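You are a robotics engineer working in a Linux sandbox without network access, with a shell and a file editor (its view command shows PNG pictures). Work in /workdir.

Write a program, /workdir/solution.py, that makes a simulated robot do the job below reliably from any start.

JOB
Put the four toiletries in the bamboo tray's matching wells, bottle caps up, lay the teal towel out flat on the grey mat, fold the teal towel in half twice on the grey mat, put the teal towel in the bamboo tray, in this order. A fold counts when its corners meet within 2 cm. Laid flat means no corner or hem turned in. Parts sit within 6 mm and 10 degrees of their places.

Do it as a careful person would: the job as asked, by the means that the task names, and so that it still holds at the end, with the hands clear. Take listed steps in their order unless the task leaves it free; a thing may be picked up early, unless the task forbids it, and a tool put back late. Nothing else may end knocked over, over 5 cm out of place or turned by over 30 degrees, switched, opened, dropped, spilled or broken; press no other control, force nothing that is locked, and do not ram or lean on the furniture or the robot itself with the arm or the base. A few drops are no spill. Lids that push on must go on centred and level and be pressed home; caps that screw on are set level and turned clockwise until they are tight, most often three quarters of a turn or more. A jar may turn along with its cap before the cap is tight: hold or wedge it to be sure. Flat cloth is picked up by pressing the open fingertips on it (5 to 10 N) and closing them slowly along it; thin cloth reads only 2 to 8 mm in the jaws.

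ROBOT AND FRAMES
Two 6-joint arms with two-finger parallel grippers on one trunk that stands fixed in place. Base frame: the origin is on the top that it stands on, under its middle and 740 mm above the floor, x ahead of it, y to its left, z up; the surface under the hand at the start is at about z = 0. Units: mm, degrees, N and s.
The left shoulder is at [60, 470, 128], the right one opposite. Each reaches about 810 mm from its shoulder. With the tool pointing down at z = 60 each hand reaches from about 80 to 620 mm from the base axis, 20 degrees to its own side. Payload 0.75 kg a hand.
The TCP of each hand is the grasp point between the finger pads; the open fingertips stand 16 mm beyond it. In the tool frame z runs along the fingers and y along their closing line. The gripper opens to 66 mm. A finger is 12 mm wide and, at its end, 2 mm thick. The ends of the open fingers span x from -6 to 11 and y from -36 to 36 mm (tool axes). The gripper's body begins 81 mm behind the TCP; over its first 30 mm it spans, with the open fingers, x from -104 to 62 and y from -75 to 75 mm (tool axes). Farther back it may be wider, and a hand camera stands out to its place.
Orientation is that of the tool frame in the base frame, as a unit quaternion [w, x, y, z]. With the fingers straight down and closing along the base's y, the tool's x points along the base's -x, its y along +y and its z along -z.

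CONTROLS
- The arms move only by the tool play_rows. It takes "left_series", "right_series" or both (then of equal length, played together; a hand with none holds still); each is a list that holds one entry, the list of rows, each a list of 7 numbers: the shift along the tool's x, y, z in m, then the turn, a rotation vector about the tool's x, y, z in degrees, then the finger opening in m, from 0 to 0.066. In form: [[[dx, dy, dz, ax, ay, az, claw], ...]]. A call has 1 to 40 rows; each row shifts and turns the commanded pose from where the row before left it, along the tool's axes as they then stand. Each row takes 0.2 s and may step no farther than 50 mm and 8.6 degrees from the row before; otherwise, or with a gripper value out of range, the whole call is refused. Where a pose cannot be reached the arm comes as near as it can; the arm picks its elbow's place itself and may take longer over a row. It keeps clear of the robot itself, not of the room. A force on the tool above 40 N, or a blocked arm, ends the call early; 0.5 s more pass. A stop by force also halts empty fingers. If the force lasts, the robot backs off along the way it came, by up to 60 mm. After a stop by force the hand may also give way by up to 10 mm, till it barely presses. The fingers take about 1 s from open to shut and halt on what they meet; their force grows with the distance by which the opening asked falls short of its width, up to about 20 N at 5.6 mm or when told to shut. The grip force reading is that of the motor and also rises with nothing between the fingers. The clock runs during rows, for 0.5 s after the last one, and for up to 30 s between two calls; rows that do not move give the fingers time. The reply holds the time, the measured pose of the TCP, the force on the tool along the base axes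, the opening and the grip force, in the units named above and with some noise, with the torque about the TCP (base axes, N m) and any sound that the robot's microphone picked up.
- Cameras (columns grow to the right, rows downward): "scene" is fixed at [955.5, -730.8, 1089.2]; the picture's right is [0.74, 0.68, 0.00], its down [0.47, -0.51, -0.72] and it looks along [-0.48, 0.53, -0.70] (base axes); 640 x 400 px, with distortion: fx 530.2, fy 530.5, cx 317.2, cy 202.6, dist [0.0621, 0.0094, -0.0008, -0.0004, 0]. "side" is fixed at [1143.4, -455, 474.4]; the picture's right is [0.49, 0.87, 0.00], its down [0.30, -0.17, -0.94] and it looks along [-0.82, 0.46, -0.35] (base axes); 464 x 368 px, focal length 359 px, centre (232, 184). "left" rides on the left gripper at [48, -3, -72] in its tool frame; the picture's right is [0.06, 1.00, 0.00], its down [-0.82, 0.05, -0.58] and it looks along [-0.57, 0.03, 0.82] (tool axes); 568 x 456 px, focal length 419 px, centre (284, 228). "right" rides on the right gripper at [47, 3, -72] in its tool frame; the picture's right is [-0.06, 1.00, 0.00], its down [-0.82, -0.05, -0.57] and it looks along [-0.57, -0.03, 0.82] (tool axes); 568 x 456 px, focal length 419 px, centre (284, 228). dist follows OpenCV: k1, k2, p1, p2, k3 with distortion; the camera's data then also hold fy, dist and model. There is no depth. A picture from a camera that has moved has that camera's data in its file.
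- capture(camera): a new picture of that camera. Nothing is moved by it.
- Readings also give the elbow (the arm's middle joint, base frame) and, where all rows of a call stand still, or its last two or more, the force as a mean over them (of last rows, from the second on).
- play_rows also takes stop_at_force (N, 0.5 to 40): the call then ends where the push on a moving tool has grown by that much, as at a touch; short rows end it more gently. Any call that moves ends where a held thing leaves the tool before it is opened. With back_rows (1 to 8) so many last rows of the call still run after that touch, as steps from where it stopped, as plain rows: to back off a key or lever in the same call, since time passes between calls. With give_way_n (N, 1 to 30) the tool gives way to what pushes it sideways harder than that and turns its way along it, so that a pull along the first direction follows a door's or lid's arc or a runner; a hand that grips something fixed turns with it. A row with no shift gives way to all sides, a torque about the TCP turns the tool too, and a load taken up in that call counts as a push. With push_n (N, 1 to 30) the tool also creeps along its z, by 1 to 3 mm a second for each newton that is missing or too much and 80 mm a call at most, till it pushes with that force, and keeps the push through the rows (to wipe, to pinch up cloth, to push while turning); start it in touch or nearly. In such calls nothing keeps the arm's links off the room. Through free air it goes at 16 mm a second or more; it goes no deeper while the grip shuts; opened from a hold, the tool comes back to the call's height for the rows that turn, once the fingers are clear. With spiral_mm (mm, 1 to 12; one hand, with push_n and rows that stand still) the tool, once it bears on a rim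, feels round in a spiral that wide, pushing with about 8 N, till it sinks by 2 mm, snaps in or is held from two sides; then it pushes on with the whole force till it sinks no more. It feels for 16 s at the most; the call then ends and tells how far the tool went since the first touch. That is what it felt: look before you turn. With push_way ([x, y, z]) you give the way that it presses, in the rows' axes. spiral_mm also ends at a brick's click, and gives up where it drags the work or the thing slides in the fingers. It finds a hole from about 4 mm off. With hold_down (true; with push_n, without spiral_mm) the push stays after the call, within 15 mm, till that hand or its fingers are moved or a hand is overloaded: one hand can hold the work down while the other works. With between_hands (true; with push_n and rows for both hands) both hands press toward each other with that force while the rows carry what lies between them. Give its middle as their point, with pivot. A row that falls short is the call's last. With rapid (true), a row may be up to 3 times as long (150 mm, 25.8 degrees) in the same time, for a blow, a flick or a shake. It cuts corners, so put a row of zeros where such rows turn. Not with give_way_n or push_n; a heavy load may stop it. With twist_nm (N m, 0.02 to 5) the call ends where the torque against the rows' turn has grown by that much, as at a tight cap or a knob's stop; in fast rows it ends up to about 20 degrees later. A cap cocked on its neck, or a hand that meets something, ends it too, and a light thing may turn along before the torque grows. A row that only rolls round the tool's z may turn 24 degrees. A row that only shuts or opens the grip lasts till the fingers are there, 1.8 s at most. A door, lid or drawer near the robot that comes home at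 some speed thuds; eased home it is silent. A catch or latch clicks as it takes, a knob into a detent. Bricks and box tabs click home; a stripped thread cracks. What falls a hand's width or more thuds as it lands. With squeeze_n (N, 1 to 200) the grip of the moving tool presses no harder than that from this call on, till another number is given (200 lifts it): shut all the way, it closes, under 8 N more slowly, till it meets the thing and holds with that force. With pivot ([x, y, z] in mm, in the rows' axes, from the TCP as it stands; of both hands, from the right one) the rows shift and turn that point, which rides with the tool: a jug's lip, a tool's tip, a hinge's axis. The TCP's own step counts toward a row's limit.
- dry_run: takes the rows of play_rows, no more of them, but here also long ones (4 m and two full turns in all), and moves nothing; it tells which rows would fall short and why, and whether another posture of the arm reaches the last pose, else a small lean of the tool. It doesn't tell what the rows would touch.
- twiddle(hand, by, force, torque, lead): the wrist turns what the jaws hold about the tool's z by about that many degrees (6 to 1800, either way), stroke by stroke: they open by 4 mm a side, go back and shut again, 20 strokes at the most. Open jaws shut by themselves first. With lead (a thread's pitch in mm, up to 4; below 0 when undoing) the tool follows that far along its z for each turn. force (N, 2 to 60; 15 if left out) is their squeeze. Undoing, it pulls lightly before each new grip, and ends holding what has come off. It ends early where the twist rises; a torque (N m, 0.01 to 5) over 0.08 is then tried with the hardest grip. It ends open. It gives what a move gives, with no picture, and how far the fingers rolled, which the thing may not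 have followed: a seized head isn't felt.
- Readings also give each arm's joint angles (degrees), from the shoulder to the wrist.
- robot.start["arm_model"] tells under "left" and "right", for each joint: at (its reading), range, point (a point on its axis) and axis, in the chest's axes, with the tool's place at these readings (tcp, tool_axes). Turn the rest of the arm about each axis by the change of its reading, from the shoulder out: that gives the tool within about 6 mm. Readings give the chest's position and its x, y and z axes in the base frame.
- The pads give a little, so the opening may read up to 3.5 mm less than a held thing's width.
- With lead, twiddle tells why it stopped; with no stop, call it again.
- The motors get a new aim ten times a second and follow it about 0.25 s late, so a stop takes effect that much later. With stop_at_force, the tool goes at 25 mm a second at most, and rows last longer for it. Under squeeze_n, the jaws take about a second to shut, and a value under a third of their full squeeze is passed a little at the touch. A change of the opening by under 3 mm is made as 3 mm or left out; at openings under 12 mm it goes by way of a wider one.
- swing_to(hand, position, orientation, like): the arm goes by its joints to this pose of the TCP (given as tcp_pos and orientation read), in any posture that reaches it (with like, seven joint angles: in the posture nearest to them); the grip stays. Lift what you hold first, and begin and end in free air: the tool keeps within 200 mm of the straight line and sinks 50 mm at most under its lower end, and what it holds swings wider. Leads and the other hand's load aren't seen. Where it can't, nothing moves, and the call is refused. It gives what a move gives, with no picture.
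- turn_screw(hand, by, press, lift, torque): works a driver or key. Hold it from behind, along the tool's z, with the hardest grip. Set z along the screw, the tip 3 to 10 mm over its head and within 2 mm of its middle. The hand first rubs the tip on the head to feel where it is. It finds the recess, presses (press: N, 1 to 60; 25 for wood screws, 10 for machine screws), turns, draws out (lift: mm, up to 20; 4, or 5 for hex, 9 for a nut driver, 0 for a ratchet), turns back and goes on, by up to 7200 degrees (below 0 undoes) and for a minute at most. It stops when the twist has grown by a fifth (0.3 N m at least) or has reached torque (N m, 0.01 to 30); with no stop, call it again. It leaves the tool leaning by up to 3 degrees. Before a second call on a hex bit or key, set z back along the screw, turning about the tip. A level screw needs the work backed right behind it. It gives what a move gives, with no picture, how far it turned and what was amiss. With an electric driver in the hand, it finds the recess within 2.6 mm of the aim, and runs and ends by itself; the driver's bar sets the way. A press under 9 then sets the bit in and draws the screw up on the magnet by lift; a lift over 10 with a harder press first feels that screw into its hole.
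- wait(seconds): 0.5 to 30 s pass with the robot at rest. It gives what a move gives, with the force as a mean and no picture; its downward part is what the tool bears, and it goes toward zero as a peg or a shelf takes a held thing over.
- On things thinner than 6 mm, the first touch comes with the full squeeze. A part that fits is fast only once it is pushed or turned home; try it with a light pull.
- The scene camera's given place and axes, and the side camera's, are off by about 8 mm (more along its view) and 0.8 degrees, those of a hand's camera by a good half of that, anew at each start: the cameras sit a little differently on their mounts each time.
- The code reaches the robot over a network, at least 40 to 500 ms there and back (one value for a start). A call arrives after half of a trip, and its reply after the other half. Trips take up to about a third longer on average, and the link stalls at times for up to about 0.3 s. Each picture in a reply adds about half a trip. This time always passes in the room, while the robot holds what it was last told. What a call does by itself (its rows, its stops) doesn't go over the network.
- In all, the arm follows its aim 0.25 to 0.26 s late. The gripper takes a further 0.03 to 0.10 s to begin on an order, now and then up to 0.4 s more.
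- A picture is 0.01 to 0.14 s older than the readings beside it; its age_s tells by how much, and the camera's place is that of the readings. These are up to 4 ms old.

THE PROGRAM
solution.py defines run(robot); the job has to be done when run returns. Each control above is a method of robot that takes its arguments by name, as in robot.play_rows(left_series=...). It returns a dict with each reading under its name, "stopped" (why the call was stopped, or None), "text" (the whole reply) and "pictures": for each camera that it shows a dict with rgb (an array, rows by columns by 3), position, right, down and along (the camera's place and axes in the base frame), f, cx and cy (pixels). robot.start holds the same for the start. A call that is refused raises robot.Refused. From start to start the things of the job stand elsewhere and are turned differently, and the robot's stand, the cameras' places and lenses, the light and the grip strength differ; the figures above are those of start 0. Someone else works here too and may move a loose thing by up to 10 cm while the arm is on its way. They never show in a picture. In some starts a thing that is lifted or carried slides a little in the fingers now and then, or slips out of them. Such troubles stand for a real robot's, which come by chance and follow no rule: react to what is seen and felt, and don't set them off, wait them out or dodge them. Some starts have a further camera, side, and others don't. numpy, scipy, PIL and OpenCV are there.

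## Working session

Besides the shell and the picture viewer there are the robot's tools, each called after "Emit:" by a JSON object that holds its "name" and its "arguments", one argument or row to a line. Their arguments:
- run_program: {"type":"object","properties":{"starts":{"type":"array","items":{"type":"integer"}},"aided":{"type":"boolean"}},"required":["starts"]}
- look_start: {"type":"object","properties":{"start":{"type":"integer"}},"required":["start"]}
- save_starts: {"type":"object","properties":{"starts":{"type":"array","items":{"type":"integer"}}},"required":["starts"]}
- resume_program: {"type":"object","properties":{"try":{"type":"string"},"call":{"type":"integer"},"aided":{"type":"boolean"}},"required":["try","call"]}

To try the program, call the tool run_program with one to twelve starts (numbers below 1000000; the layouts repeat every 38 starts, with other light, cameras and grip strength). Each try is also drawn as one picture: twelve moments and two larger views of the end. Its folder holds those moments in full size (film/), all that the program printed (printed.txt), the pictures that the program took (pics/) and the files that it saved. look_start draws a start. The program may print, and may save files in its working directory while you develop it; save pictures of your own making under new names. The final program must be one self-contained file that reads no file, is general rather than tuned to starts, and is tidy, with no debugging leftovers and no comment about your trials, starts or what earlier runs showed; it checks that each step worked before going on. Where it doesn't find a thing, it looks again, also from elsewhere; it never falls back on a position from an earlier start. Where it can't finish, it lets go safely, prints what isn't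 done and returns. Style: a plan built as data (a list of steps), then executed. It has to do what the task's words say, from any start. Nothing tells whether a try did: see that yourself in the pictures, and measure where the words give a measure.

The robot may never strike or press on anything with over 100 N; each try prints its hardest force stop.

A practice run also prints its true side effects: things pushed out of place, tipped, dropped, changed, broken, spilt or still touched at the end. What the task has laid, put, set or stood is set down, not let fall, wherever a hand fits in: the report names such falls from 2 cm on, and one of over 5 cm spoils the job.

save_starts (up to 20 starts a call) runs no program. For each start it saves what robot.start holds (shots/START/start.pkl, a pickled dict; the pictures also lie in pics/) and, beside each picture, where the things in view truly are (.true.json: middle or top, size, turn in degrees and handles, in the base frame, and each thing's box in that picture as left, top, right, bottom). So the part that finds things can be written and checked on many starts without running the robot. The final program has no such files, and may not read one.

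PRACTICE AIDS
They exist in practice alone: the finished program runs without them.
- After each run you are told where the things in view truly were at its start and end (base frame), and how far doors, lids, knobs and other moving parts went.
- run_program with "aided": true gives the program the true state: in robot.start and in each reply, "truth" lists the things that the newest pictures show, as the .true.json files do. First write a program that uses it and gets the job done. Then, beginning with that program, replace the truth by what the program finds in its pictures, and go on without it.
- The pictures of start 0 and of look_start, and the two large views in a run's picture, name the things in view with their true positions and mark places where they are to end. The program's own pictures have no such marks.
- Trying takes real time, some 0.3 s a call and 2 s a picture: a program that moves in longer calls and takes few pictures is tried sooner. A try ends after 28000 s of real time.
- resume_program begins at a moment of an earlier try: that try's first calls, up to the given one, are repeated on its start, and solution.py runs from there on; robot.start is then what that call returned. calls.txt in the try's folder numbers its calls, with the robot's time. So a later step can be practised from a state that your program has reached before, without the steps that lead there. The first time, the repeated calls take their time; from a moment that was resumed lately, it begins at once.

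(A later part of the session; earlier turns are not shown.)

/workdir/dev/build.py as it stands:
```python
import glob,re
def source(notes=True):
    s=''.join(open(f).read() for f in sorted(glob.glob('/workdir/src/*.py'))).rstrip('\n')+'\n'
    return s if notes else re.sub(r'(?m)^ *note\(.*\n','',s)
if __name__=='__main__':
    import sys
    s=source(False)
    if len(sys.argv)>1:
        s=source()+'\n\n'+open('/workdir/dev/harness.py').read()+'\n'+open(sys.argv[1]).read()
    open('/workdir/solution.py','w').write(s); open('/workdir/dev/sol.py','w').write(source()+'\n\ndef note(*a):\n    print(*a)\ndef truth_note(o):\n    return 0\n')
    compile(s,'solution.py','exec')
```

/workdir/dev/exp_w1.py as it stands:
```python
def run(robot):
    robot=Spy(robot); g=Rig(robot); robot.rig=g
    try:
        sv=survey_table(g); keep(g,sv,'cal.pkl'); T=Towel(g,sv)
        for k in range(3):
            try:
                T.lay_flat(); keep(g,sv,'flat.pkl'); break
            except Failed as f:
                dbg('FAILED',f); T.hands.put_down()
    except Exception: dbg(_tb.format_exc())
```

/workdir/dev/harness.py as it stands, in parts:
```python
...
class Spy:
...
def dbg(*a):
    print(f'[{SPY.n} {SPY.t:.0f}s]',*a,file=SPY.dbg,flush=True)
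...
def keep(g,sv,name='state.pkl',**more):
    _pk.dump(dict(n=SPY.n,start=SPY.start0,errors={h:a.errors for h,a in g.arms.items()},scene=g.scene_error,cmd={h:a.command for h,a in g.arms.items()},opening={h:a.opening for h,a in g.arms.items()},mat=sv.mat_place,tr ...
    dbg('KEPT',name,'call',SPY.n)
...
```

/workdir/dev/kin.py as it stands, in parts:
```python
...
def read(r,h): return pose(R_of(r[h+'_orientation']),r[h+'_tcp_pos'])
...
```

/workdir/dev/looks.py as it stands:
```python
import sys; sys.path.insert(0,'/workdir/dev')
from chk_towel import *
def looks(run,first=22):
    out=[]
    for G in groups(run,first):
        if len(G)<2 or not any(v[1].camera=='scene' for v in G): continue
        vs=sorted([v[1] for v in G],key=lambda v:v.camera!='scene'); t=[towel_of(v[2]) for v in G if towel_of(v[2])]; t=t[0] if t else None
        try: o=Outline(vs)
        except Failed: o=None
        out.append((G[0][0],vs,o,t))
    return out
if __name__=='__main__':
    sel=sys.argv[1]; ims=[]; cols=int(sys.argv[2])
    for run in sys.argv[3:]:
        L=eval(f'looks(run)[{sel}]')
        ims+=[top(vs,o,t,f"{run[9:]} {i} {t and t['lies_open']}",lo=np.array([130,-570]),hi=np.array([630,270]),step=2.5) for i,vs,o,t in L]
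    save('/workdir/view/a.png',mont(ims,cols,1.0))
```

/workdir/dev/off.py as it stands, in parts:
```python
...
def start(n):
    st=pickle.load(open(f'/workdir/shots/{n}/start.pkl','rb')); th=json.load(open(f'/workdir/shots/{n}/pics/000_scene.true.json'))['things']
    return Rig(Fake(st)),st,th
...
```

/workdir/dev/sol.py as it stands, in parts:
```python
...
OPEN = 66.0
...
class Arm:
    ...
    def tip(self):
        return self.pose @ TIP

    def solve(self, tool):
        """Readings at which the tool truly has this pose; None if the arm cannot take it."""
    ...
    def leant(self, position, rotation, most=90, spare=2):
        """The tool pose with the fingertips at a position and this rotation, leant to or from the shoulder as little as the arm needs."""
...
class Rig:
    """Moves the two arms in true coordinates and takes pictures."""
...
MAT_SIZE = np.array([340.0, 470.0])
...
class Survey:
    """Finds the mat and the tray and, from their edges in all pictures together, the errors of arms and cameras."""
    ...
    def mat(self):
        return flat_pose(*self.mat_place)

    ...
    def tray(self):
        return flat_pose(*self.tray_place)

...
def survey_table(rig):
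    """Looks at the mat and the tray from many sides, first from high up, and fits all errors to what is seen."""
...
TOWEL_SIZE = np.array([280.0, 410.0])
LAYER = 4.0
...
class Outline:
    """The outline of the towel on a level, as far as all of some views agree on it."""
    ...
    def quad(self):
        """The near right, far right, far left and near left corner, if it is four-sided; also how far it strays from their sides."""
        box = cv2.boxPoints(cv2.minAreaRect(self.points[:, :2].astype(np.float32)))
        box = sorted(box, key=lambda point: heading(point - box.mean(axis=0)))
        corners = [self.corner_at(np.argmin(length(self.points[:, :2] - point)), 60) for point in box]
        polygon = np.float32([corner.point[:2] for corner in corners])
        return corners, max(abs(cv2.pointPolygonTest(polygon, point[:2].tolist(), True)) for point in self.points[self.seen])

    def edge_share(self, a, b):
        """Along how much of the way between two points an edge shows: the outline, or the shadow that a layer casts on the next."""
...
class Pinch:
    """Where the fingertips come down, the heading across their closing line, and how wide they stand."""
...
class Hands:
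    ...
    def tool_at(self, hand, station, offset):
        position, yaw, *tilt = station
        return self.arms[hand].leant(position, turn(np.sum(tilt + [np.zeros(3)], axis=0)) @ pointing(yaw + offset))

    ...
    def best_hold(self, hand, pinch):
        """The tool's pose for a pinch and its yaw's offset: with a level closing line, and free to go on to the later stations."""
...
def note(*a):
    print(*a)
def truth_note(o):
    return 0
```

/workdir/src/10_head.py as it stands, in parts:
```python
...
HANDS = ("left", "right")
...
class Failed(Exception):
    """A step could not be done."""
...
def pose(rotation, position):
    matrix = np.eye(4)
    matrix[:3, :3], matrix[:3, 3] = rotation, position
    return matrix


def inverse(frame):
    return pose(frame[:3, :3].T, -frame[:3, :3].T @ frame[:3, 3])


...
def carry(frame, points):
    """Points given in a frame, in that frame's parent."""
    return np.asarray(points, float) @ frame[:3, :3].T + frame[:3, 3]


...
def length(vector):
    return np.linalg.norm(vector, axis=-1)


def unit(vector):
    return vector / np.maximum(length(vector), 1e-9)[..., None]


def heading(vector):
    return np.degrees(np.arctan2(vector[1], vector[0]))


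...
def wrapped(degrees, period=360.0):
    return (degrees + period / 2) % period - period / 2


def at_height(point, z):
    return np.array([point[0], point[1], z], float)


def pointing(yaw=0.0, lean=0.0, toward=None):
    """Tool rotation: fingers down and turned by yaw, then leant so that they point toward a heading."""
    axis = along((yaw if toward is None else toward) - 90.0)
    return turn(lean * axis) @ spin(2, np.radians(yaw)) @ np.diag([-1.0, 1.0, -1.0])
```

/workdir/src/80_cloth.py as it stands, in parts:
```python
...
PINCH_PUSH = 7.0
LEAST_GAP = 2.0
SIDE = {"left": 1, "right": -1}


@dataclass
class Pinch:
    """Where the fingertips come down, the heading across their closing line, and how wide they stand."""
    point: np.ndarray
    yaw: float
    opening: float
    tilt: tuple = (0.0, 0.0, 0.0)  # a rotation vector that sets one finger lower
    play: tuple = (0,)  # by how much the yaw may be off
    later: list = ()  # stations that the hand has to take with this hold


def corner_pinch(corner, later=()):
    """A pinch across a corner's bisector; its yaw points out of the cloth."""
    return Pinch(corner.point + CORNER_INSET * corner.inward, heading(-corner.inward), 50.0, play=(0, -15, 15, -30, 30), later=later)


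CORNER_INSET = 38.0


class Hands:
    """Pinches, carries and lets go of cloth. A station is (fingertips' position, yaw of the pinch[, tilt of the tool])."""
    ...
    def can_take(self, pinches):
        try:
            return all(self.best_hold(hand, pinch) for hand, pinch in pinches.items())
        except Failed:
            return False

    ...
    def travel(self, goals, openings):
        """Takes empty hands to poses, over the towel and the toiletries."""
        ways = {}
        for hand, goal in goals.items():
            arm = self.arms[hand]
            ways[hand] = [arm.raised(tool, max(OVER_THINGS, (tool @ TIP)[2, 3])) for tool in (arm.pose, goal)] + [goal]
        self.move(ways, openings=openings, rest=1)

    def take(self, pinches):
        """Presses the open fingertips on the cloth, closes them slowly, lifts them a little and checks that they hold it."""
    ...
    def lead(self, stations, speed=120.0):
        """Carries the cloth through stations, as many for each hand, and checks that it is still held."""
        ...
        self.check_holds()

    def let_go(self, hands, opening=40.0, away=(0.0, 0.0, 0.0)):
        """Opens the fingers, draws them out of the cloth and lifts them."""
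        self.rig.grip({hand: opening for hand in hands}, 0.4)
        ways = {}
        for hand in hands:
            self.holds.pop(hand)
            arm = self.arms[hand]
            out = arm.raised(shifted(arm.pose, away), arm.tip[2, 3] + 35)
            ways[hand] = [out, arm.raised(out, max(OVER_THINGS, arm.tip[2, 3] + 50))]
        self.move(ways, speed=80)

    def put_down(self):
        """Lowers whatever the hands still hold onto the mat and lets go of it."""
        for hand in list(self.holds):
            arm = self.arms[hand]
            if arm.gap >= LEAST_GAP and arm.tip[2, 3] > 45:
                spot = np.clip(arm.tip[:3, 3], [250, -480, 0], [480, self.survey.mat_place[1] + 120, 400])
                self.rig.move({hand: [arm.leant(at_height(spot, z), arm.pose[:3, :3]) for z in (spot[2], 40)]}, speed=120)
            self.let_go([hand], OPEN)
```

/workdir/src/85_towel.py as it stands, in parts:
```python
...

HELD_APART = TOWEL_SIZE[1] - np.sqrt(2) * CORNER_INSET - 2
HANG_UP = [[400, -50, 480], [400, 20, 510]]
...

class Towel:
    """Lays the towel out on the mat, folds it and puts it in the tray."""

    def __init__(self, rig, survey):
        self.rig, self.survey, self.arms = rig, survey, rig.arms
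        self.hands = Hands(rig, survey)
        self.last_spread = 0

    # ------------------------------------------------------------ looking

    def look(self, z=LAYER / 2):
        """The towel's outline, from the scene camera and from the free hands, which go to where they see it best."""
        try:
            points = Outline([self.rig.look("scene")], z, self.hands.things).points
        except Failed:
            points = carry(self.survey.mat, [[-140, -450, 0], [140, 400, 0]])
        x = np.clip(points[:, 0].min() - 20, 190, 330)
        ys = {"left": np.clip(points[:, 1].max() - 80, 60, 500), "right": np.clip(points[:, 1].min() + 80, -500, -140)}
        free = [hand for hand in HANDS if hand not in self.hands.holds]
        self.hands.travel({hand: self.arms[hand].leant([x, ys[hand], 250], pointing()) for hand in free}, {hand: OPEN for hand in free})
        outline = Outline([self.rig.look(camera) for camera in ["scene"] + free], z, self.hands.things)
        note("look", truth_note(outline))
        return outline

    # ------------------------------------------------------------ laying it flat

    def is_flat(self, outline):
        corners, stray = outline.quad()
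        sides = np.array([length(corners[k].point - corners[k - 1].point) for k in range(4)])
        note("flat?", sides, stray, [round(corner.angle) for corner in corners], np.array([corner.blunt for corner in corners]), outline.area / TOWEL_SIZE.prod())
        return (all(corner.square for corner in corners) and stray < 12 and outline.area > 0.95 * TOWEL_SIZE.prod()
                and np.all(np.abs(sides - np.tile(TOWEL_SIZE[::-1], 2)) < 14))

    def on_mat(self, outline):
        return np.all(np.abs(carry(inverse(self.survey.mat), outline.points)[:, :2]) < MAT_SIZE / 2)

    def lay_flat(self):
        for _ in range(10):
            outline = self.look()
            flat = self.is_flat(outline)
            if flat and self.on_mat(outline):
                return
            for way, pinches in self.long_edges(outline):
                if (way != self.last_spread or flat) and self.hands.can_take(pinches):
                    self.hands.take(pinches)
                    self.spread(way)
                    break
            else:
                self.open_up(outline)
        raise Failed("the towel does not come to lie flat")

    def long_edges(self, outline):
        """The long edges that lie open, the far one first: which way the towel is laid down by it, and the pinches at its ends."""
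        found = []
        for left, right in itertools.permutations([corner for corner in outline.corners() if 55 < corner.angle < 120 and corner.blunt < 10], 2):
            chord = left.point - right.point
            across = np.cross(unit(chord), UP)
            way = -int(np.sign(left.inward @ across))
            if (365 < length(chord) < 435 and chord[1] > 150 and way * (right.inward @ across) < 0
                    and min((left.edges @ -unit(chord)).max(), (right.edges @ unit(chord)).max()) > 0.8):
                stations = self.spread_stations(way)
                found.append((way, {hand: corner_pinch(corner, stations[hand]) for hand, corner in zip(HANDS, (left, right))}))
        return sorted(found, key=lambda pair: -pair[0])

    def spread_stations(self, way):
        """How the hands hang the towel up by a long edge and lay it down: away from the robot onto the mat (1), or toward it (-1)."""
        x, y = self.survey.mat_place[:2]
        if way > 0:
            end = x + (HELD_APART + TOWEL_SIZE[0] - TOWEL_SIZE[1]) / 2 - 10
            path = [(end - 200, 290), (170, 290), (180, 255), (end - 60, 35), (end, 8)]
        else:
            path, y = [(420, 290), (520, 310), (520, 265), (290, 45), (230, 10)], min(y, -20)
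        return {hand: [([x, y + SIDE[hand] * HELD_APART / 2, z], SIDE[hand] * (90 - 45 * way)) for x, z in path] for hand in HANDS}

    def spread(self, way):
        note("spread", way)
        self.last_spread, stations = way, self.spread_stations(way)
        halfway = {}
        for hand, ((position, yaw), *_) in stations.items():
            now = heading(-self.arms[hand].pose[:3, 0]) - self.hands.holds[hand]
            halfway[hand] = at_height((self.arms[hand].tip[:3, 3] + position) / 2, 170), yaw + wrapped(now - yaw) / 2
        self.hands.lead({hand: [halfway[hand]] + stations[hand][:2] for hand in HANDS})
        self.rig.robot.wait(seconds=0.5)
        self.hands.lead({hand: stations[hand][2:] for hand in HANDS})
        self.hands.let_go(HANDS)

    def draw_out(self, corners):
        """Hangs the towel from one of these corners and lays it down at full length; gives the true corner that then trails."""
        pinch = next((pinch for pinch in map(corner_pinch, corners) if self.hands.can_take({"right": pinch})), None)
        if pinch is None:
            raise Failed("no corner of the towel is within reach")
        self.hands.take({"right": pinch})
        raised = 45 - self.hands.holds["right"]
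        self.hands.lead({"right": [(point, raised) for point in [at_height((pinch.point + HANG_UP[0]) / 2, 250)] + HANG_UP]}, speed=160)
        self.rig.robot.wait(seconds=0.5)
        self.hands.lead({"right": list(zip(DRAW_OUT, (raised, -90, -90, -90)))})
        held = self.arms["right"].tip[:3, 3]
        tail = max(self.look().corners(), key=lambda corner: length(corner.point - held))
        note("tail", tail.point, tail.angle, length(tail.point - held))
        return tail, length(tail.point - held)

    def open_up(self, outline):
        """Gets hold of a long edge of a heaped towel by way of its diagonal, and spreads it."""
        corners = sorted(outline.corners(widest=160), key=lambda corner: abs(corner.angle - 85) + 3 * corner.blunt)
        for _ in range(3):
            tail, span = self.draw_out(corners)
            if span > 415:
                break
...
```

```bash
cd /workdir && python3 - <<'E'
p='src/85_towel.py'; s=open(p).read()
head=s[:s.index('HELD_APART =')]
body='''class Towel:
    """Lays the towel out on the mat, folds it and puts it in the tray."""

    def __init__(self, rig, survey):
        self.rig, self.survey, self.arms = rig, survey, rig.arms
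        self.hands = Hands(rig, survey)
        self.last_spread = 0  # which way the last move spread the towel
        self.last_hold = None  # where the last move, if it drew the towel out, let go

    # ------------------------------------------------------------ looking

    def look(self, z=LAYER / 2):
        """The towel's outline, from the scene camera and from both hands, which go to where they see it best."""
        try:
            points = Outline([self.rig.look("scene")], z, self.hands.things).points
        except Failed:
            points = carry(self.survey.mat, [[-140, -450, 0], [140, 400, 0]])
        x = np.clip(points[:, 0].min() - 20, 190, 330)
        ys = {"left": np.clip(points[:, 1].max() - 80, 60, 500), "right": np.clip(points[:, 1].min() + 80, -500, -140)}
        self.hands.travel({hand: self.arms[hand].leant([x, ys[hand], 250], pointing()) for hand in HANDS}, {hand: OPEN for hand in HANDS})
        outline = Outline([self.rig.look(camera) for camera in ("scene",) + HANDS], z, self.hands.things)
        note("look", truth_note(outline))
        return outline

    # ------------------------------------------------------------ laying it flat

    def is_flat(self, outline):
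        corners, stray = outline.quad()
        sides = np.array([length(corners[k].point - corners[k - 1].point) for k in range(4)])
        note("flat?", sides, stray, [round(corner.angle) for corner in corners], np.array([corner.blunt for corner in corners]), outline.area / TOWEL_SIZE.prod()) if outline.area > 0.8 * TOWEL_SIZE.prod() else 0
        return (all(corner.square for corner in corners) and stray < 12 and outline.area > 0.95 * TOWEL_SIZE.prod()
                and np.all(np.abs(sides - np.tile(TOWEL_SIZE[::-1], 2)) < 14))

    def on_mat(self, outline):
        return np.all(np.abs(carry(inverse(self.survey.mat), outline.points)[:, :2]) < MAT_SIZE / 2)

    def lay_flat(self):
        """Looks and makes the most promising move that the hands can reach, until the towel lies flat on the mat."""
        for _ in range(16):
            outline = self.look()
            flat = self.is_flat(outline)
            if flat and self.on_mat(outline):
                return
            moves = itertools.chain(self.by_long_edge(outline, flat), self.by_diagonal(outline), self.by_corner(outline))
            move = next((move for move in moves if self.hands.can_take(move.pinches)), None)
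            if move is None:
                raise Failed("the towel is out of reach")
            note("MOVE", move.name)
            self.last_spread, self.last_hold = 0, None
            self.hands.hang_and_lay(move)
            self.last_spread, self.last_hold = move.way, move.pinches["right"].later[-1][0] if len(move.pinches) == 1 else None
        raise Failed("the towel does not come to lie flat")

    def by_long_edge(self, outline, flat):
        """Moves that hang the towel up by an uncovered long edge and spread it: away from the robot onto the mat (way 1), or toward it."""
        x, y = self.survey.mat_place[:2]
        end = x + TOWEL_SIZE[0] / 2 - CORNER_INSET / np.sqrt(2) - 10
        paths = {1: (y, [(end - 200, 290), (170, 290), (180, 255), (end - 60, 35), (end, 8)]),
                 -1: (min(y, -20), [(420, 290), (520, 310), (520, 275), (290, 45), (230, 10)])}
        found = []
        for left, right in itertools.permutations([corner for corner in outline.corners(widest=120) if corner.angle < 120], 2):
            chord = left.point - right.point
            square = [corner.square and (corner.edges @ unit(way * chord)).max() > 0.88 for corner, way in ((left, -1), (right, 1))]
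            way = int(np.sign(np.cross(chord, outline.middle - left.point)[2]))
            if not (375 < length(chord) < 435 and chord[1] > 0 and any(square)) or (way == self.last_spread and not flat):
                continue
            share = outline.edge_share(left.point, right.point)
            note("edge", left.point[:2], right.point[:2], square, way, share)
            if share > 0.75:
                apart = TOWEL_SIZE[1] - 2 - CORNER_INSET * (right.inward - left.inward) @ unit(chord)
                middle, path = paths[way]
                pinches = {hand: corner_pinch(corner, [([x, middle + SIDE[hand] * apart / 2, z], SIDE[hand] * (90 - 45 * way)) for x, z in path])
                           for hand, corner in zip(HANDS, (left, right))}
                found.append((share + 0.3 * sum(square) + 0.1 * way - abs(length(chord) - TOWEL_SIZE[1]) / 100, Move(f"spread {way}", pinches, 2, way)))
        return [move for _, move in sorted(found, key=lambda pair: -pair[0])]

    def by_diagonal(self, outline):
        """Moves that hang the towel up by two opposite corners, so that the other two come to lie free."""
        y = self.survey.mat_place[1] - 50
        pairs = itertools.permutations(outline.corners(), 2)
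        for left, right in sorted(pairs, key=lambda pair: -length(pair[0].point - pair[1].point)):
            chord = left.point - right.point
            if length(chord) > 455 and chord[1] > 0 and (self.last_hold is not None or outline.area > 0.6 * TOWEL_SIZE.prod()):
                apart = min(length(chord), length(TOWEL_SIZE)) - CORNER_INSET * (right.inward - left.inward) @ unit(chord) - 4
                path = [(300, 300), (160, 300), (450, 40), (500, 12)]
                yield Move("diagonal", {hand: corner_pinch(corner, [([x, y + SIDE[hand] * apart / 2, z], SIDE[hand] * 90) for x, z in path])
                                        for hand, corner in zip(HANDS, (left, right))}, 2)

    def by_corner(self, outline):
        """Moves that hang the towel from one corner and draw it out at full length, so that a true corner trails."""
        def promise(corner):
            if self.last_hold is not None:
                return length(corner.point - self.last_hold)
            return -abs(corner.angle - 85) - 3 * corner.blunt

        y = min(self.survey.mat_place[1] + 100, 60)
        stations = [([340, y - 80, 470], 45), ([320, y, 505], 45), ([345, y - 130, 395], 45), ([400, y - 380, 170], -80), ([430, y - 490, 60], -80), ([440, y - 550, 20], -80)]
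        for corner in sorted(outline.corners(widest=160), key=promise, reverse=True):
            yield Move("draw", {"right": corner_pinch(corner, stations)}, 2)
'''
open(p,'w').write(head+body)
p='src/80_cloth.py'; s=open(p).read()
s=s.replace('''CORNER_INSET = 38.0


class Hands''','''@dataclass
class Move:
    """Pinches, each with its later stations; the towel hangs at rest after the first of these."""
    name: str
    pinches: dict
    rising: int
    way: int = 0


class Hands''').replace("LEAST_GAP = 2.0\n","LEAST_GAP = 2.0\nCORNER_INSET = 38.0\n")
s=s.replace('''    def let_go(self''','''    def hang_and_lay(self, move):
        self.take(move.pinches)
        ways = {}
        for hand, pinch in move.pinches.items():
            position, yaw = pinch.later[0]
            halfway = at_height((pinch.point + position) / 2, 0.55 * position[2]), yaw + wrapped(pinch.yaw - yaw) / 2
            ways[hand] = [halfway] + pinch.later[:move.rising]
        self.lead(ways, speed=150)
        self.rig.robot.wait(seconds=0.5)
        self.lead({hand: pinch.later[move.rising:] for hand, pinch in move.pinches.items()})
        self.let_go(list(move.pinches))

    def let_go(self''')
s=s[:s.index('    def put_down')]+'''    def put_down(self):
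        """Lowers whatever the hands still hold onto the table, well clear of the tray, and lets go of it."""
        holding = [hand for hand in self.holds if self.arms[hand].gap >= LEAST_GAP and self.arms[hand].tip[2, 3] > 45]
        empty = [hand for hand in self.holds if hand not in holding]
        if empty:
            self.let_go(empty, OPEN)
        ways = {}
        for hand in holding:
            arm = self.arms[hand]
            spot = np.clip(arm.tip[:3, 3], [280, -450, 0], [460, self.survey.mat_place[1] + (60 if len(holding) == 1 else 180), 400])
            ways[hand] = [arm.leant(at_height(spot, z), pointing(heading(-arm.pose[:3, 0]))) for z in (spot[2], 40)]
        if ways:
            self.rig.move(ways, speed=120)
            self.let_go(holding, OPEN)
'''
open(p,'w').write(s)
E
sed -n '/def let_go/,/self.move(ways, speed=80)/p' src/80_cloth.py
python3 dev/build.py dev/exp_w1.py
cat > dev/chk_moves.py <<'E'
import sys; sys.path.insert(0,'/workdir/dev')
from looks import *
def towel_for(run,vs):
    d=pickle.load(open(run+'/cal.pkl','rb')); sv=Survey.__new__(Survey); sv.mat_place=d['mat']; sv.tray_place=d['tray']
    return Towel(vs[0].rig,sv)
if __name__=='__main__':
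  for run in sys.argv[1:]:
    for i,vs,o,t in looks(run)[:4]:
        if o is None or t is None: continue
        T=towel_for(run,vs); T.last_hold=np.array([400,-490,0]) if i>30 else None; t0=time.time()
        for m in itertools.chain(T.by_long_edge(o,False),T.by_diagonal(o),T.by_corner(o)):
            ok=T.hands.can_take(m.pinches)
            print(run[5:],i,m.name,[p.point[:2].round() for p in m.pinches.values()],ok,round(time.time()-t0,1))
            if ok: break
E
python3 dev/chk_moves.py runs/025_start{28,47,49}
```

```text
    def let_go(self, hands, opening=40.0, away=(0.0, 0.0, 0.0)):
        """Opens the fingers, draws them out of the cloth and lifts them."""
        self.rig.grip({hand: opening for hand in hands}, 0.4)
        ways = {}
        for hand in hands:
            self.holds.pop(hand)
            arm = self.arms[hand]
            out = arm.raised(shifted(arm.pose, away), arm.tip[2, 3] + 35)
            ways[hand] = [out, arm.raised(out, max(OVER_THINGS, arm.tip[2, 3] + 50))]
        self.move(ways, speed=80)
025_start28 24 draw [array([ 438., -326.])] True 0.2
025_start28 39 draw [array([ 408., -107.])] True 0.2
edge [363.31 147.91] [ 515.74 -242.18] [np.True_, np.False_] -1 0.8099789858196912
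025_start28 55 spread -1 [array([394., 125.]), array([ 507., -205.])] True 0.3
025_start28 61 diagonal [array([508., 192.]), array([ 507., -205.])] True 0.2
025_start47 24 draw [array([ 375., -414.])] True 0.2
025_start47 39 draw [array([ 428., -235.])] True 0.2
025_start47 55 draw [array([ 442., -184.])] True 0.2
025_start47 71 draw [array([ 465., -137.])] True 0.2
025_start49 24 draw [array([ 502., -424.])] True 0.2
025_start49 39 draw [array([318., -87.])] True 0.2
edge [293.46  -7.57] [ 512.53 -344.04] [np.True_, np.False_] -1 0.8584165323128576
025_start49 55 spread -1 [array([329., -21.]), array([ 497., -309.])] True 0.3
025_start49 71 draw [array([205.,  38.])] True 0.2
```

```bash
cd /workdir && cat > /tmp/a.py <<'E'
import sys; sys.path.insert(0,'/workdir/dev')
from chk_moves import *
run='runs/025_start28'; i,vs,o,t=looks(run)[0]; T=towel_for(run,vs)
m=next(T.by_corner(o)); later=m.pinches['right'].later
a=T.arms['right']
for off in (0,180):
    for st in later:
        try: tl=T.hands.tool_at('right',st,off); print(off,st,np.degrees(a.solve(tl)).round(),tl[:3,2])
        except Failed as f: print(off,st,f)
for p in ([450,-350,0],[280,-450,0],[350,-60,0],[520,100,0],[220,-200,0]):
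    out=[]
    for yaw in range(-180,180,30):
        try: tl,off=T.hands.best_hold('right',Pinch(np.array(p,float),yaw,50,play=(0,-15,15,-30,30),later=later)); out.append(off)
        except Failed: out.append(None)
    print(p,out)
E
python3 /tmp/a.py
```

```text
0 ([340, -20, 470], 45) [57. 14. 35.  1. 77. 16.] [ 0.43  0.69 -0.59]
0 ([320, 60, 505], 45) [63. 17. 36.  1. 55. 21.] [ 0.42  0.85 -0.31]
0 ([345, -70, 395], 45) [54. 16. 37.  1. 96. 12.] [ 0.31  0.43 -0.85]
0 ([400, -320, 170], -80) [ 23.   2.  95.   1.  83. 106.] [ 0.  0. -1.]
0 ([430, -430, 60], -80) [  5.   9. 108.   1.  63.  88.] [ 0.  0. -1.]
0 ([440, -490, 20], -80) [ -4.  14. 110.   1.  56.  79.] [ 0.  0. -1.]
180 ([340, -20, 470], 45) [  58.   14.   35.    1.   79. -164.] [ 0.42  0.67 -0.62]
180 ([320, 60, 505], 45) [  63.   17.   36.    1.   57. -158.] [ 0.41  0.84 -0.34]
180 ([345, -70, 395], 45) [  54.   16.   37.    1.   97. -168.] [ 0.29  0.41 -0.87]
180 ([400, -320, 170], -80) [ 24.   3.  94.   1.  83. -73.] [ 0.  0. -1.]
180 ([430, -430, 60], -80) [  6.   9. 109.   1.  63. -91.] [ 0.  0. -1.]
180 ([440, -490, 20], -80) [  -3.   14.  110.    1.   56. -100.] [ 0.  0. -1.]
[450, -350, 0] [0, 15, 0, 0, 0, 0, 0, 0, 0, 0, 0, 0]
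[280, -450, 0] [165, 0, 0, 0, 0, 0, 0, 0, 0, 0, 0, 0]
[350, -60, 0] [0, 0, 165, 0, 0, 0, 0, 0, 0, 0, 0, 0]
[520, 100, 0] [None, 15, 165, 150, None, None, None, 15, 0, -30, None, None]
[220, -200, 0] [0, 0, 165, 0, 0, 0, 0, 0, 0, 0, 0, 0]
```

```bash
cd /workdir && python3 - <<'E'
p='src/85_towel.py'; s=open(p).read()
s=s.replace("([400, y - 380, 170], -80), ([430, y - 490, 60], -80), ([440, y - 550, 20], -80)]","([400, y - 380, 170], END_YAW), ([430, y - 490, 60], END_YAW), ([440, y - 550, 20], END_YAW)]")
s=s.replace("class Towel:","END_YAW = -80\n\n\nclass Towel:")
open(p,'w').write(s)
E
cat > dev/exp_w1.py <<'E'
class Enough(Exception): pass
def run(robot):
    global END_YAW
    robot=Spy(robot); g=Rig(robot); robot.rig=g
    END_YAW=(-80,0,75)[int(round(abs(robot.start['right_tcp_pos'][0])*10))%3]
    try:
        sv=survey_table(g); keep(g,sv,'cal.pkl'); T=Towel(g,sv); dbg('END_YAW',END_YAW,'mat',sv.mat_place)
        look=T.look
        def limited():
            o=look()
            if SPY.t>190: T.is_flat(o); raise Enough()
            return o
        T.look=limited
        for k in range(5):
            try:
                T.lay_flat(); keep(g,sv,'flat.pkl'); break
            except Failed as f:
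                dbg('FAILED',f); T.hands.put_down()
    except Enough: keep(g,sv,'end.pkl')
    except Exception: dbg(_tb.format_exc())
E
python3 dev/build.py dev/exp_w1.py
```

```text
(no output)
```

Emit:
{"name": "run_program", "arguments": {
  "starts": [2,3,6,9,10,11,13,14,24,28,47,49],
  "aided": true
}}

```text
start 2: the program ran to its end; ended at 214 s after 109 calls; force stops 0; side effects: none; picture: runs/026_start2/film.png
truly, at the start (base frame, mm): boxed soap middle [529.0, 256.0, 11.0], turned 83.0 degrees; toothpaste carton middle [549.0, 385.0, 38.0], turned 10.0 degrees; little shampoo bottle middle [357.0, 556.0, 39.0], turned 119.0 degrees; little shampoo bottle middle [540.0, 462.0, 39.0], turned 42.0 degrees; teal towel middle [422.0, -357.0, 21.0], its own corners [[448.0, -384.0, 3.0], [376.0, -462.0, 10.0], [349.0, -208.0, 3.0], [566.0, -333.0, 3.0]], 35% lying open; grey mat top [385.0, -30.0, 0.0], turned 90.0 degrees; bamboo tray top [338.0, 391.0, 6.0], turned 90.0 degrees; bamboo tray middle [338.0, 360.0, 12.0], turned 90.0 degrees
truly, at the end (base frame, mm): boxed soap middle [529.0, 256.0, 11.0], turned 83.0 degrees; toothpaste carton middle [549.0, 385.0, 38.0], turned 10.0 degrees; little shampoo bottle middle [357.0, 556.0, 39.0], turned 119.0 degrees; little shampoo bottle middle [540.0, 462.0, 39.0], turned 42.0 degrees; teal towel middle [366.0, -28.0, 3.0], its own corners [[238.0, 182.0, 3.0], [517.0, 168.0, 3.0], [513.0, -232.0, 11.0], [234.0, -235.0, 3.0]], 95% lying open; grey mat top [385.0, -30.0, 0.0], turned 90.0 degrees; bamboo tray top [338.0, 391.0, 6.0], turned 90.0 degrees; bamboo tray middle [338.0, 360.0, 12.0], turned 90.0 degrees

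start 3: the program ran to its end; ended at 232 s after 113 calls; force stops 1, the hardest at 40 N; side effects: none; picture: runs/026_start3/film.png
truly, at the start (base frame, mm): boxed soap middle [536.0, 225.0, 11.0], turned 174.0 degrees; toothpaste carton middle [516.0, 326.0, 38.0], turned -106.0 degrees; little shampoo bottle middle [484.0, 562.0, 39.0], turned -95.0 degrees; little shampoo bottle middle [523.0, 493.0, 39.0], turned -88.0 degrees; teal towel middle [416.0, -374.0, 20.0], its own corners [[431.0, -411.0, 2.0], [329.0, -455.0, 19.0], [398.0, -223.0, 3.0], [560.0, -387.0, 3.0]], 34% lying open; grey mat top [385.0, -30.0, 0.0], turned 90.0 degrees; bamboo tray top [338.0, 391.0, 6.0], turned 90.0 degrees; bamboo tray middle [338.0, 360.0, 12.0], turned 90.0 degrees
truly, at the end (base frame, mm): boxed soap middle [536.0, 225.0, 11.0], turned 174.0 degrees; toothpaste carton middle [516.0, 326.0, 38.0], turned -106.0 degrees; little shampoo bottle middle [484.0, 562.0, 39.0], turned -95.0 degrees; little shampoo bottle middle [523.0, 493.0, 39.0], turned -88.0 degrees; teal towel middle [365.0, -323.0, 12.0], its own corners [[285.0, -170.0, 3.0], [357.0, -161.0, 4.0], [466.0, -476.0, 27.0], [404.0, -476.0, 3.0]], 48% lying open; grey mat top [385.0, -30.0, 0.0], turned 90.0 degrees; bamboo tray top [338.0, 391.0, 6.0], turned 90.0 degrees; bamboo tray middle [338.0, 360.0, 12.0], turned 90.0 degrees

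start 6: the program ran to its end; ended at 217 s after 112 calls; force stops 0; side effects: none; picture: runs/026_start6/film.png
truly, at the start (base frame, mm): boxed soap middle [567.0, 199.0, 11.0], turned 173.0 degrees; toothpaste carton middle [596.0, 340.0, 38.0], turned -178.0 degrees; little shampoo bottle middle [415.0, 507.0, 39.0], turned 162.0 degrees; little shampoo bottle middle [596.0, 483.0, 39.0], turned -140.0 degrees; teal towel middle [431.0, -429.0, 20.0], its own corners [[432.0, -471.0, 3.0], [323.0, -478.0, 17.0], [480.0, -307.0, 3.0], [565.0, -487.0, 3.0]], 33% lying open; grey mat top [435.0, -80.0, 0.0], turned 90.0 degrees; bamboo tray top [388.0, 341.0, 6.0], turned 90.0 degrees; bamboo tray middle [388.0, 310.0, 12.0], turned 90.0 degrees
truly, at the end (base frame, mm): boxed soap middle [567.0, 199.0, 11.0], turned 173.0 degrees; toothpaste carton middle [596.0, 340.0, 38.0], turned -178.0 degrees; little shampoo bottle middle [415.0, 507.0, 39.0], turned 162.0 degrees; little shampoo bottle middle [596.0, 483.0, 39.0], turned -140.0 degrees; teal towel middle [379.0, -355.0, 15.0], its own corners [[427.0, -325.0, 35.0], [492.0, -527.0, 24.0], [295.0, -290.0, 5.0], [312.0, -188.0, 3.0]], 40% lying open; grey mat top [435.0, -80.0, 0.0], turned 90.0 degrees; bamboo tray top [388.0, 341.0, 6.0], turned 90.0 degrees; bamboo tray middle [388.0, 310.0, 12.0], turned 90.0 degrees; tea service leaflet middle [-176.0, -40.0, 133.0], turned -90.0 degrees

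start 9: the program ran to its end; ended at 216 s after 99 calls; force stops 0; side effects: none; picture: runs/026_start9/film.png
truly, at the start (base frame, mm): boxed soap middle [537.0, 223.0, 11.0], turned -68.0 degrees; toothpaste carton middle [520.0, 398.0, 38.0], turned 166.0 degrees; little shampoo bottle middle [433.0, 551.0, 39.0], turned -137.0 degrees; little shampoo bottle middle [557.0, 465.0, 39.0], turned -144.0 degrees; teal towel middle [429.0, -360.0, 22.0], its own corners [[443.0, -400.0, 3.0], [343.0, -438.0, 13.0], [443.0, -230.0, 3.0], [545.0, -376.0, 4.0]], 30% lying open; grey mat top [385.0, -30.0, 0.0], turned 90.0 degrees; bamboo tray top [338.0, 391.0, 6.0], turned 90.0 degrees; bamboo tray middle [338.0, 360.0, 12.0], turned 90.0 degrees
truly, at the end (base frame, mm): boxed soap middle [537.0, 223.0, 11.0], turned -68.0 degrees; toothpaste carton middle [520.0, 398.0, 38.0], turned 166.0 degrees; little shampoo bottle middle [433.0, 551.0, 39.0], turned -137.0 degrees; little shampoo bottle middle [557.0, 465.0, 39.0], turned -144.0 degrees; teal towel middle [450.0, -95.0, 9.0], its own corners [[334.0, -219.0, 4.0], [537.0, -326.0, 3.0], [299.0, -21.0, 3.0], [492.0, 154.0, 25.0]], 52% lying open; grey mat top [385.0, -30.0, 0.0], turned 90.0 degrees; bamboo tray top [338.0, 391.0, 6.0], turned 90.0 degrees; bamboo tray middle [338.0, 360.0, 12.0], turned 90.0 degrees

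start 10: the program ran to its end; ended at 212 s after 110 calls; force stops 0; side effects: none; picture: runs/026_start10/film.png
truly, at the start (base frame, mm): boxed soap middle [518.0, 402.0, 11.0], turned 2.0 degrees; toothpaste carton middle [553.0, 293.0, 38.0], turned 72.0 degrees; little shampoo bottle middle [466.0, 529.0, 39.0], turned -1.0 degrees; little shampoo bottle middle [528.0, 565.0, 39.0], turned -25.0 degrees; teal towel middle [429.0, -368.0, 22.0], its own corners [[458.0, -401.0, 3.0], [375.0, -468.0, 11.0], [402.0, -242.0, 3.0], [545.0, -331.0, 4.0]], 31% lying open; grey mat top [385.0, -30.0, 0.0], turned 90.0 degrees; bamboo tray top [338.0, 391.0, 6.0], turned 90.0 degrees; bamboo tray middle [338.0, 360.0, 12.0], turned 90.0 degrees
truly, at the end (base frame, mm): boxed soap middle [518.0, 402.0, 11.0], turned 2.0 degrees; toothpaste carton middle [553.0, 293.0, 38.0], turned 72.0 degrees; little shampoo bottle middle [466.0, 529.0, 39.0], turned -1.0 degrees; little shampoo bottle middle [528.0, 565.0, 39.0], turned -25.0 degrees; teal towel middle [450.0, -66.0, 15.0], its own corners [[488.0, -314.0, 23.0], [377.0, -76.0, 29.0], [501.0, 141.0, 23.0], [487.0, 70.0, 3.0]], 29% lying open; grey mat top [385.0, -30.0, 0.0], turned 90.0 degrees; bamboo tray top [338.0, 391.0, 6.0], turned 90.0 degrees; bamboo tray middle [338.0, 360.0, 12.0], turned 90.0 degrees

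start 11: the program ran to its end; ended at 202 s after 94 calls; force stops 0; side effects: none; picture: runs/026_start11/film.png
truly, at the start (base frame, mm): boxed soap middle [573.0, 194.0, 11.0], turned 26.0 degrees; toothpaste carton middle [540.0, 486.0, 38.0], turned 141.0 degrees; little shampoo bottle middle [556.0, 293.0, 39.0], turned -102.0 degrees; little shampoo bottle middle [620.0, 361.0, 39.0], turned 45.0 degrees; teal towel middle [402.0, -459.0, 22.0], its own corners [[429.0, -487.0, 3.0], [353.0, -562.0, 14.0], [361.0, -335.0, 3.0], [542.0, -417.0, 3.0]], 31% lying open; grey mat top [435.0, -80.0, 0.0], turned 90.0 degrees; bamboo tray top [388.0, 341.0, 6.0], turned 90.0 degrees; bamboo tray middle [388.0, 310.0, 12.0], turned 90.0 degrees
truly, at the end (base frame, mm): boxed soap middle [573.0, 194.0, 11.0], turned 26.0 degrees; toothpaste carton middle [540.0, 486.0, 38.0], turned 141.0 degrees; little shampoo bottle middle [556.0, 293.0, 39.0], turned -102.0 degrees; little shampoo bottle middle [620.0, 361.0, 39.0], turned 45.0 degrees; teal towel middle [471.0, -107.0, 8.0], its own corners [[349.0, 105.0, 4.0], [509.0, 56.0, 3.0], [582.0, -318.0, 21.0], [409.0, -251.0, 3.0]], 66% lying open; grey mat top [435.0, -80.0, 0.0], turned 90.0 degrees; bamboo tray top [388.0, 341.0, 6.0], turned 90.0 degrees; bamboo tray middle [388.0, 310.0, 12.0], turned 90.0 degrees; tea service leaflet middle [-176.0, -40.0, 133.0], turned -90.0 degrees

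start 13: the program ran to its end; ended at 209 s after 112 calls; force stops 0; side effects: none; picture: runs/026_start13/film.png
truly, at the start (base frame, mm): boxed soap middle [555.0, 222.0, 11.0], turned -180.0 degrees; toothpaste carton middle [534.0, 308.0, 38.0], turned -19.0 degrees; little shampoo bottle middle [551.0, 422.0, 39.0], turned -107.0 degrees; little shampoo bottle middle [561.0, 492.0, 39.0], turned 123.0 degrees; teal towel middle [414.0, -422.0, 20.0], its own corners [[439.0, -445.0, 2.0], [372.0, -528.0, 14.0], [358.0, -302.0, 3.0], [548.0, -373.0, 3.0]], 33% lying open; grey mat top [385.0, -30.0, 0.0], turned 90.0 degrees; bamboo tray top [338.0, 391.0, 6.0], turned 90.0 degrees; bamboo tray middle [338.0, 360.0, 12.0], turned 90.0 degrees
truly, at the end (base frame, mm): boxed soap middle [555.0, 222.0, 11.0], turned -180.0 degrees; toothpaste carton middle [534.0, 308.0, 38.0], turned -19.0 degrees; little shampoo bottle middle [551.0, 422.0, 39.0], turned -107.0 degrees; little shampoo bottle middle [561.0, 492.0, 39.0], turned 123.0 degrees; teal towel middle [343.0, -30.0, 5.0], its own corners [[200.0, 166.0, 27.0], [452.0, 181.0, 8.0], [480.0, -234.0, 3.0], [200.0, -226.0, 3.0]], 90% lying open; grey mat top [385.0, -30.0, 0.0], turned 90.0 degrees; bamboo tray top [338.0, 391.0, 6.0], turned 90.0 degrees; bamboo tray middle [338.0, 360.0, 12.0], turned 90.0 degrees

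start 14: the program ran to its end; ended at 202 s after 125 calls; force stops 3, the hardest at 40 N; side effects: none; picture: runs/026_start14/film.png
truly, at the start (base frame, mm): boxed soap middle [548.0, 263.0, 11.0], turned -179.0 degrees; toothpaste carton middle [512.0, 335.0, 38.0], turned -106.0 degrees; little shampoo bottle middle [569.0, 342.0, 39.0], turned -5.0 degrees; little shampoo bottle middle [540.0, 421.0, 39.0], turned -162.0 degrees; teal towel middle [420.0, -324.0, 20.0], its own corners [[441.0, -356.0, 2.0], [377.0, -429.0, 8.0], [354.0, -182.0, 3.0], [546.0, -299.0, 3.0]], 33% lying open; grey mat top [385.0, -30.0, 0.0], turned 90.0 degrees; bamboo tray top [338.0, 391.0, 6.0], turned 90.0 degrees; bamboo tray middle [338.0, 360.0, 12.0], turned 90.0 degrees
truly, at the end (base frame, mm): boxed soap middle [548.0, 263.0, 11.0], turned -179.0 degrees; toothpaste carton middle [512.0, 335.0, 38.0], turned -106.0 degrees; little shampoo bottle middle [569.0, 342.0, 39.0], turned -5.0 degrees; little shampoo bottle middle [540.0, 421.0, 39.0], turned -162.0 degrees; teal towel middle [300.0, -41.0, 11.0], its own corners [[276.0, 194.0, 8.0], [406.0, 83.0, 11.0], [183.0, -237.0, 3.0], [426.0, -190.0, 8.0]], 50% lying open; grey mat top [385.0, -30.0, 0.0], turned 90.0 degrees; bamboo tray top [338.0, 391.0, 6.0], turned 90.0 degrees; bamboo tray middle [338.0, 360.0, 12.0], turned 90.0 degrees

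start 24: the program ran to its end; ended at 215 s after 117 calls; force stops 0; side effects: none; picture: runs/026_start24/film.png
truly, at the start (base frame, mm): boxed soap middle [587.0, 204.0, 11.0], turned 164.0 degrees; toothpaste carton middle [429.0, 537.0, 38.0], turned 144.0 degrees; little shampoo bottle middle [560.0, 432.0, 39.0], turned -12.0 degrees; little shampoo bottle middle [576.0, 332.0, 39.0], turned -89.0 degrees; teal towel middle [399.0, -403.0, 20.0], its own corners [[427.0, -431.0, 3.0], [360.0, -513.0, 16.0], [344.0, -287.0, 3.0], [534.0, -332.0, 5.0]], 33% lying open; grey mat top [435.0, -80.0, 0.0], turned 90.0 degrees; bamboo tray top [388.0, 341.0, 6.0], turned 90.0 degrees; bamboo tray middle [388.0, 310.0, 12.0], turned 90.0 degrees
truly, at the end (base frame, mm): boxed soap middle [587.0, 204.0, 11.0], turned 164.0 degrees; toothpaste carton middle [429.0, 537.0, 38.0], turned 144.0 degrees; little shampoo bottle middle [560.0, 432.0, 39.0], turned -12.0 degrees; little shampoo bottle middle [576.0, 332.0, 39.0], turned -89.0 degrees; teal towel middle [324.0, -81.0, 7.0], its own corners [[203.0, 113.0, 25.0], [481.0, 109.0, 6.0], [422.0, -285.0, 8.0], [233.0, -278.0, 6.0]], 81% lying open; grey mat top [435.0, -80.0, 0.0], turned 90.0 degrees; bamboo tray top [388.0, 341.0, 6.0], turned 90.0 degrees; bamboo tray middle [388.0, 310.0, 12.0], turned 90.0 degrees; tea service leaflet middle [-176.0, -40.0, 133.0], turned -90.0 degrees

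start 28: the program ran to its end; ended at 196 s after 107 calls; force stops 0; side effects: none; picture: runs/026_start28/film.png
truly, at the start (base frame, mm): boxed soap middle [530.0, 334.0, 11.0], turned -65.0 degrees; toothpaste carton middle [530.0, 628.0, 38.0], turned -156.0 degrees; little shampoo bottle middle [512.0, 517.0, 39.0], turned -173.0 degrees; little shampoo bottle middle [534.0, 440.0, 39.0], turned 144.0 degrees; teal towel middle [340.0, -344.0, 20.0], its own corners [[363.0, -382.0, 3.0], [259.0, -434.0, 17.0], [321.0, -210.0, 4.0], [477.0, -330.0, 3.0]], 33% lying open; grey mat top [385.0, 20.0, 0.0], turned 90.0 degrees; bamboo tray top [338.0, 441.0, 6.0], turned 90.0 degrees; bamboo tray middle [338.0, 410.0, 12.0], turned 90.0 degrees
truly, at the end (base frame, mm): boxed soap middle [530.0, 334.0, 11.0], turned -65.0 degrees; toothpaste carton middle [530.0, 628.0, 38.0], turned -156.0 degrees; little shampoo bottle middle [512.0, 517.0, 39.0], turned -173.0 degrees; little shampoo bottle middle [534.0, 440.0, 39.0], turned 144.0 degrees; teal towel middle [359.0, -299.0, 10.0], its own corners [[471.0, -494.0, 37.0], [399.0, -308.0, 3.0], [334.0, -103.0, 3.0], [438.0, -137.0, 3.0]], 51% lying open; grey mat top [385.0, 20.0, 0.0], turned 90.0 degrees; bamboo tray top [338.0, 441.0, 6.0], turned 90.0 degrees; bamboo tray middle [338.0, 410.0, 12.0], turned 90.0 degrees

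start 47: the program ran to its end; ended at 216 s after 111 calls; force stops 0; side effects: none; picture: runs/026_start47/film.png
truly, at the start (base frame, mm): boxed soap middle [537.0, 223.0, 11.0], turned -68.0 degrees; toothpaste carton middle [520.0, 398.0, 38.0], turned 166.0 degrees; little shampoo bottle middle [433.0, 551.0, 39.0], turned -137.0 degrees; little shampoo bottle middle [556.0, 465.0, 39.0], turned -144.0 degrees; teal towel middle [429.0, -360.0, 22.0], its own corners [[444.0, -400.0, 3.0], [343.0, -438.0, 13.0], [443.0, -229.0, 3.0], [545.0, -376.0, 4.0]], 30% lying open; grey mat top [385.0, -30.0, 0.0], turned 90.0 degrees; bamboo tray top [338.0, 391.0, 6.0], turned 90.0 degrees; bamboo tray middle [338.0, 360.0, 12.0], turned 90.0 degrees
truly, at the end (base frame, mm): boxed soap middle [537.0, 223.0, 11.0], turned -68.0 degrees; toothpaste carton middle [520.0, 398.0, 38.0], turned 166.0 degrees; little shampoo bottle middle [433.0, 551.0, 39.0], turned -137.0 degrees; little shampoo bottle middle [556.0, 465.0, 39.0], turned -144.0 degrees; teal towel middle [424.0, -79.0, 7.0], its own corners [[287.0, -180.0, 5.0], [519.0, -319.0, 12.0], [275.0, 10.0, 4.0], [495.0, 166.0, 22.0]], 57% lying open; grey mat top [385.0, -30.0, 0.0], turned 90.0 degrees; bamboo tray top [338.0, 391.0, 6.0], turned 90.0 degrees; bamboo tray middle [338.0, 360.0, 12.0], turned 90.0 degrees

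start 49: the program ran to its end; ended at 202 s after 93 calls; force stops 0; side effects: none; picture: runs/026_start49/film.png
truly, at the start (base frame, mm): boxed soap middle [573.0, 194.0, 11.0], turned 26.0 degrees; toothpaste carton middle [541.0, 486.0, 38.0], turned 141.0 degrees; little shampoo bottle middle [556.0, 293.0, 39.0], turned -102.0 degrees; little shampoo bottle middle [620.0, 361.0, 39.0], turned 45.0 degrees; teal towel middle [402.0, -459.0, 22.0], its own corners [[429.0, -487.0, 3.0], [353.0, -562.0, 14.0], [361.0, -335.0, 3.0], [542.0, -417.0, 3.0]], 31% lying open; grey mat top [435.0, -80.0, 0.0], turned 90.0 degrees; bamboo tray top [388.0, 341.0, 6.0], turned 90.0 degrees; bamboo tray middle [388.0, 310.0, 12.0], turned 90.0 degrees
truly, at the end (base frame, mm): boxed soap middle [573.0, 194.0, 11.0], turned 26.0 degrees; toothpaste carton middle [541.0, 486.0, 38.0], turned 141.0 degrees; little shampoo bottle middle [556.0, 293.0, 39.0], turned -102.0 degrees; little shampoo bottle middle [620.0, 361.0, 39.0], turned 45.0 degrees; teal towel middle [327.0, -81.0, 9.0], its own corners [[203.0, 116.0, 17.0], [477.0, 98.0, 7.0], [420.0, -219.0, 6.0], [223.0, -276.0, 3.0]], 72% lying open; grey mat top [435.0, -80.0, 0.0], turned 90.0 degrees; bamboo tray top [388.0, 341.0, 6.0], turned 90.0 degrees; bamboo tray middle [388.0, 310.0, 12.0], turned 90.0 degrees; tea service leaflet middle [-176.0, -40.0, 133.0], turned -90.0 degrees
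```

```bash
cd /workdir; cat > dev/brief.py <<'E'
import sys,re
for run in sys.argv[1:]:
    out=[]
    for l in open(run+'/dbg.txt'):
        t=re.sub(r'^\[\d+ \d+s\] ','',l.strip())
        if t.startswith('look'): out.append('|'+t.split()[2] if len(t.split())>2 else '|')
        elif t.startswith('MOVE'): out.append(t[5:].replace(' ',''))
        elif t.startswith('gaps'): out.append('('+t[5:]+')')
        elif t.startswith('FAILED'): out.append('!'+t[7:50])
        elif t.startswith('END_YAW'): out.append(t[:12])
        elif t.startswith('KEPT') and 'cal' not in t: out.append(t)
        elif t.startswith('STOP') and 'held thing' not in t: out.append(t[:70])
        elif 'Error' in t: out.append(t)
    print(run[9:],' '.join(out))
E
python3 dev/brief.py runs/026_*; python3 dev/looks.py 0:8 8 runs/026_start{2,3,6,9,10,11} 2>&1 | tail -3; sed -i 's/^/ /' /dev/null; python3 -c "
from PIL import Image; print(Image.open('/workdir/view/a.png').size)"
```

```text
start10 END_YAW 75 m |0.31 draw (11.9) |0.46 draw (4.1) |0.54 diagonal (0.0 7.5) !the left hand has no hold on the towel |0.56 draw (5.2) |0.43 diagonal (4.3 7.5) |0.29
start11 END_YAW 75 m |0.31 draw (3.0) |0.53 diagonal !stopped in row 3 (left hand): the held thin |0.53 draw (4.1) |0.29 spread1 (3.0 10.7) |0.66
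start13 END_YAW -80  |0.33 draw (4.1) |0.53 diagonal !stopped in row 3 (left hand): the held thin |0.54 draw (4.4) |0.39 diagonal (7.0 6.6) |0.5 spread-1 (5.8 3.7) |0.9
start14 END_YAW 75 m |0.33 draw (4.5) |0.43 spread-1 (6.1 10.2) |0.5 draw STOP stopped in row 7 (right hand): the force on the tool passed its l (0.0) !the right hand has no hold on the towel |0.5 draw STOP stopped in row 7 (right hand): the force on the tool passed its l (0.0) !the right hand has no hold on the towel |0.5 draw (0.0) !the right hand has no hold on the towel |0.5 draw STOP stopped in row 7 (right hand): the force on the tool passed its l (0.0) !the right hand has no hold on the towel |0.5 draw (0.0) !the right hand has no hold on the towel
start2 END_YAW 0 ma |0.35 draw (4.2) |0.45 diagonal (4.8 4.1) |0.54 spread-1 !stopped in row 3 (right hand): the held thi |0.55 spread-1 (6.6 4.3) |0.81 spread1 (4.1 4.3) |0.95
start24 END_YAW -80  |0.33 draw (4.1) |0.42 spread-1 (2.7 5.4) |0.57 spread1 (5.4 3.4) |0.62 diagonal (3.7 4.8) |0.43 spread-1 (4.4 5.4) |0.81
start28 END_YAW 0 ma |0.33 draw (3.9) |0.65 diagonal !stopped in row 3 (left hand): the held thin |0.63 diagonal (0.0 2.8) !the left hand has no hold on the towel |0.63 diagonal (4.2 3.6) |0.41 draw (4.2) |0.51
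start3 END_YAW 0 ma |0.34 draw (3.8) |0.48 diagonal (4.5 6.1) |0.41 draw (7.7) STOP stopped in row 13 (right hand): the force on the tool passed its  !stopped in row 13 (right hand): the force o |0.34 draw (8.0) |0.47 draw (5.1) |0.48
start47 END_YAW -80  |0.3 draw (9.4) |0.48 draw (3.9) |0.49 diagonal (0.0 3.6) !the left hand has no hold on the towel |0.48 draw (4.4) |0.7 diagonal (3.6 4.4) |0.57
start49 END_YAW 75 m |0.31 draw (3.8) |0.7 diagonal (0.0 4.9) !the left hand has no hold on the towel |0.67 diagonal (4.3 4.2) |0.47 spread-1 (4.4 5.5) |0.72
start6 END_YAW 0 ma |0.33 draw (10.7) |0.46 draw (3.9) |0.64 diagonal (0.5 8.8) !the left hand has no hold on the towel |0.65 diagonal (3.9 6.0) |0.41 draw (4.9) |0.4
start9 END_YAW 75 m |0.3 draw (11.2) |0.41 draw (8.0) |0.55 draw (4.2) |0.65 diagonal (3.8 9.0) |0.52
(2688, 1000)sed: couldn't edit /dev/null: not a regular file
```

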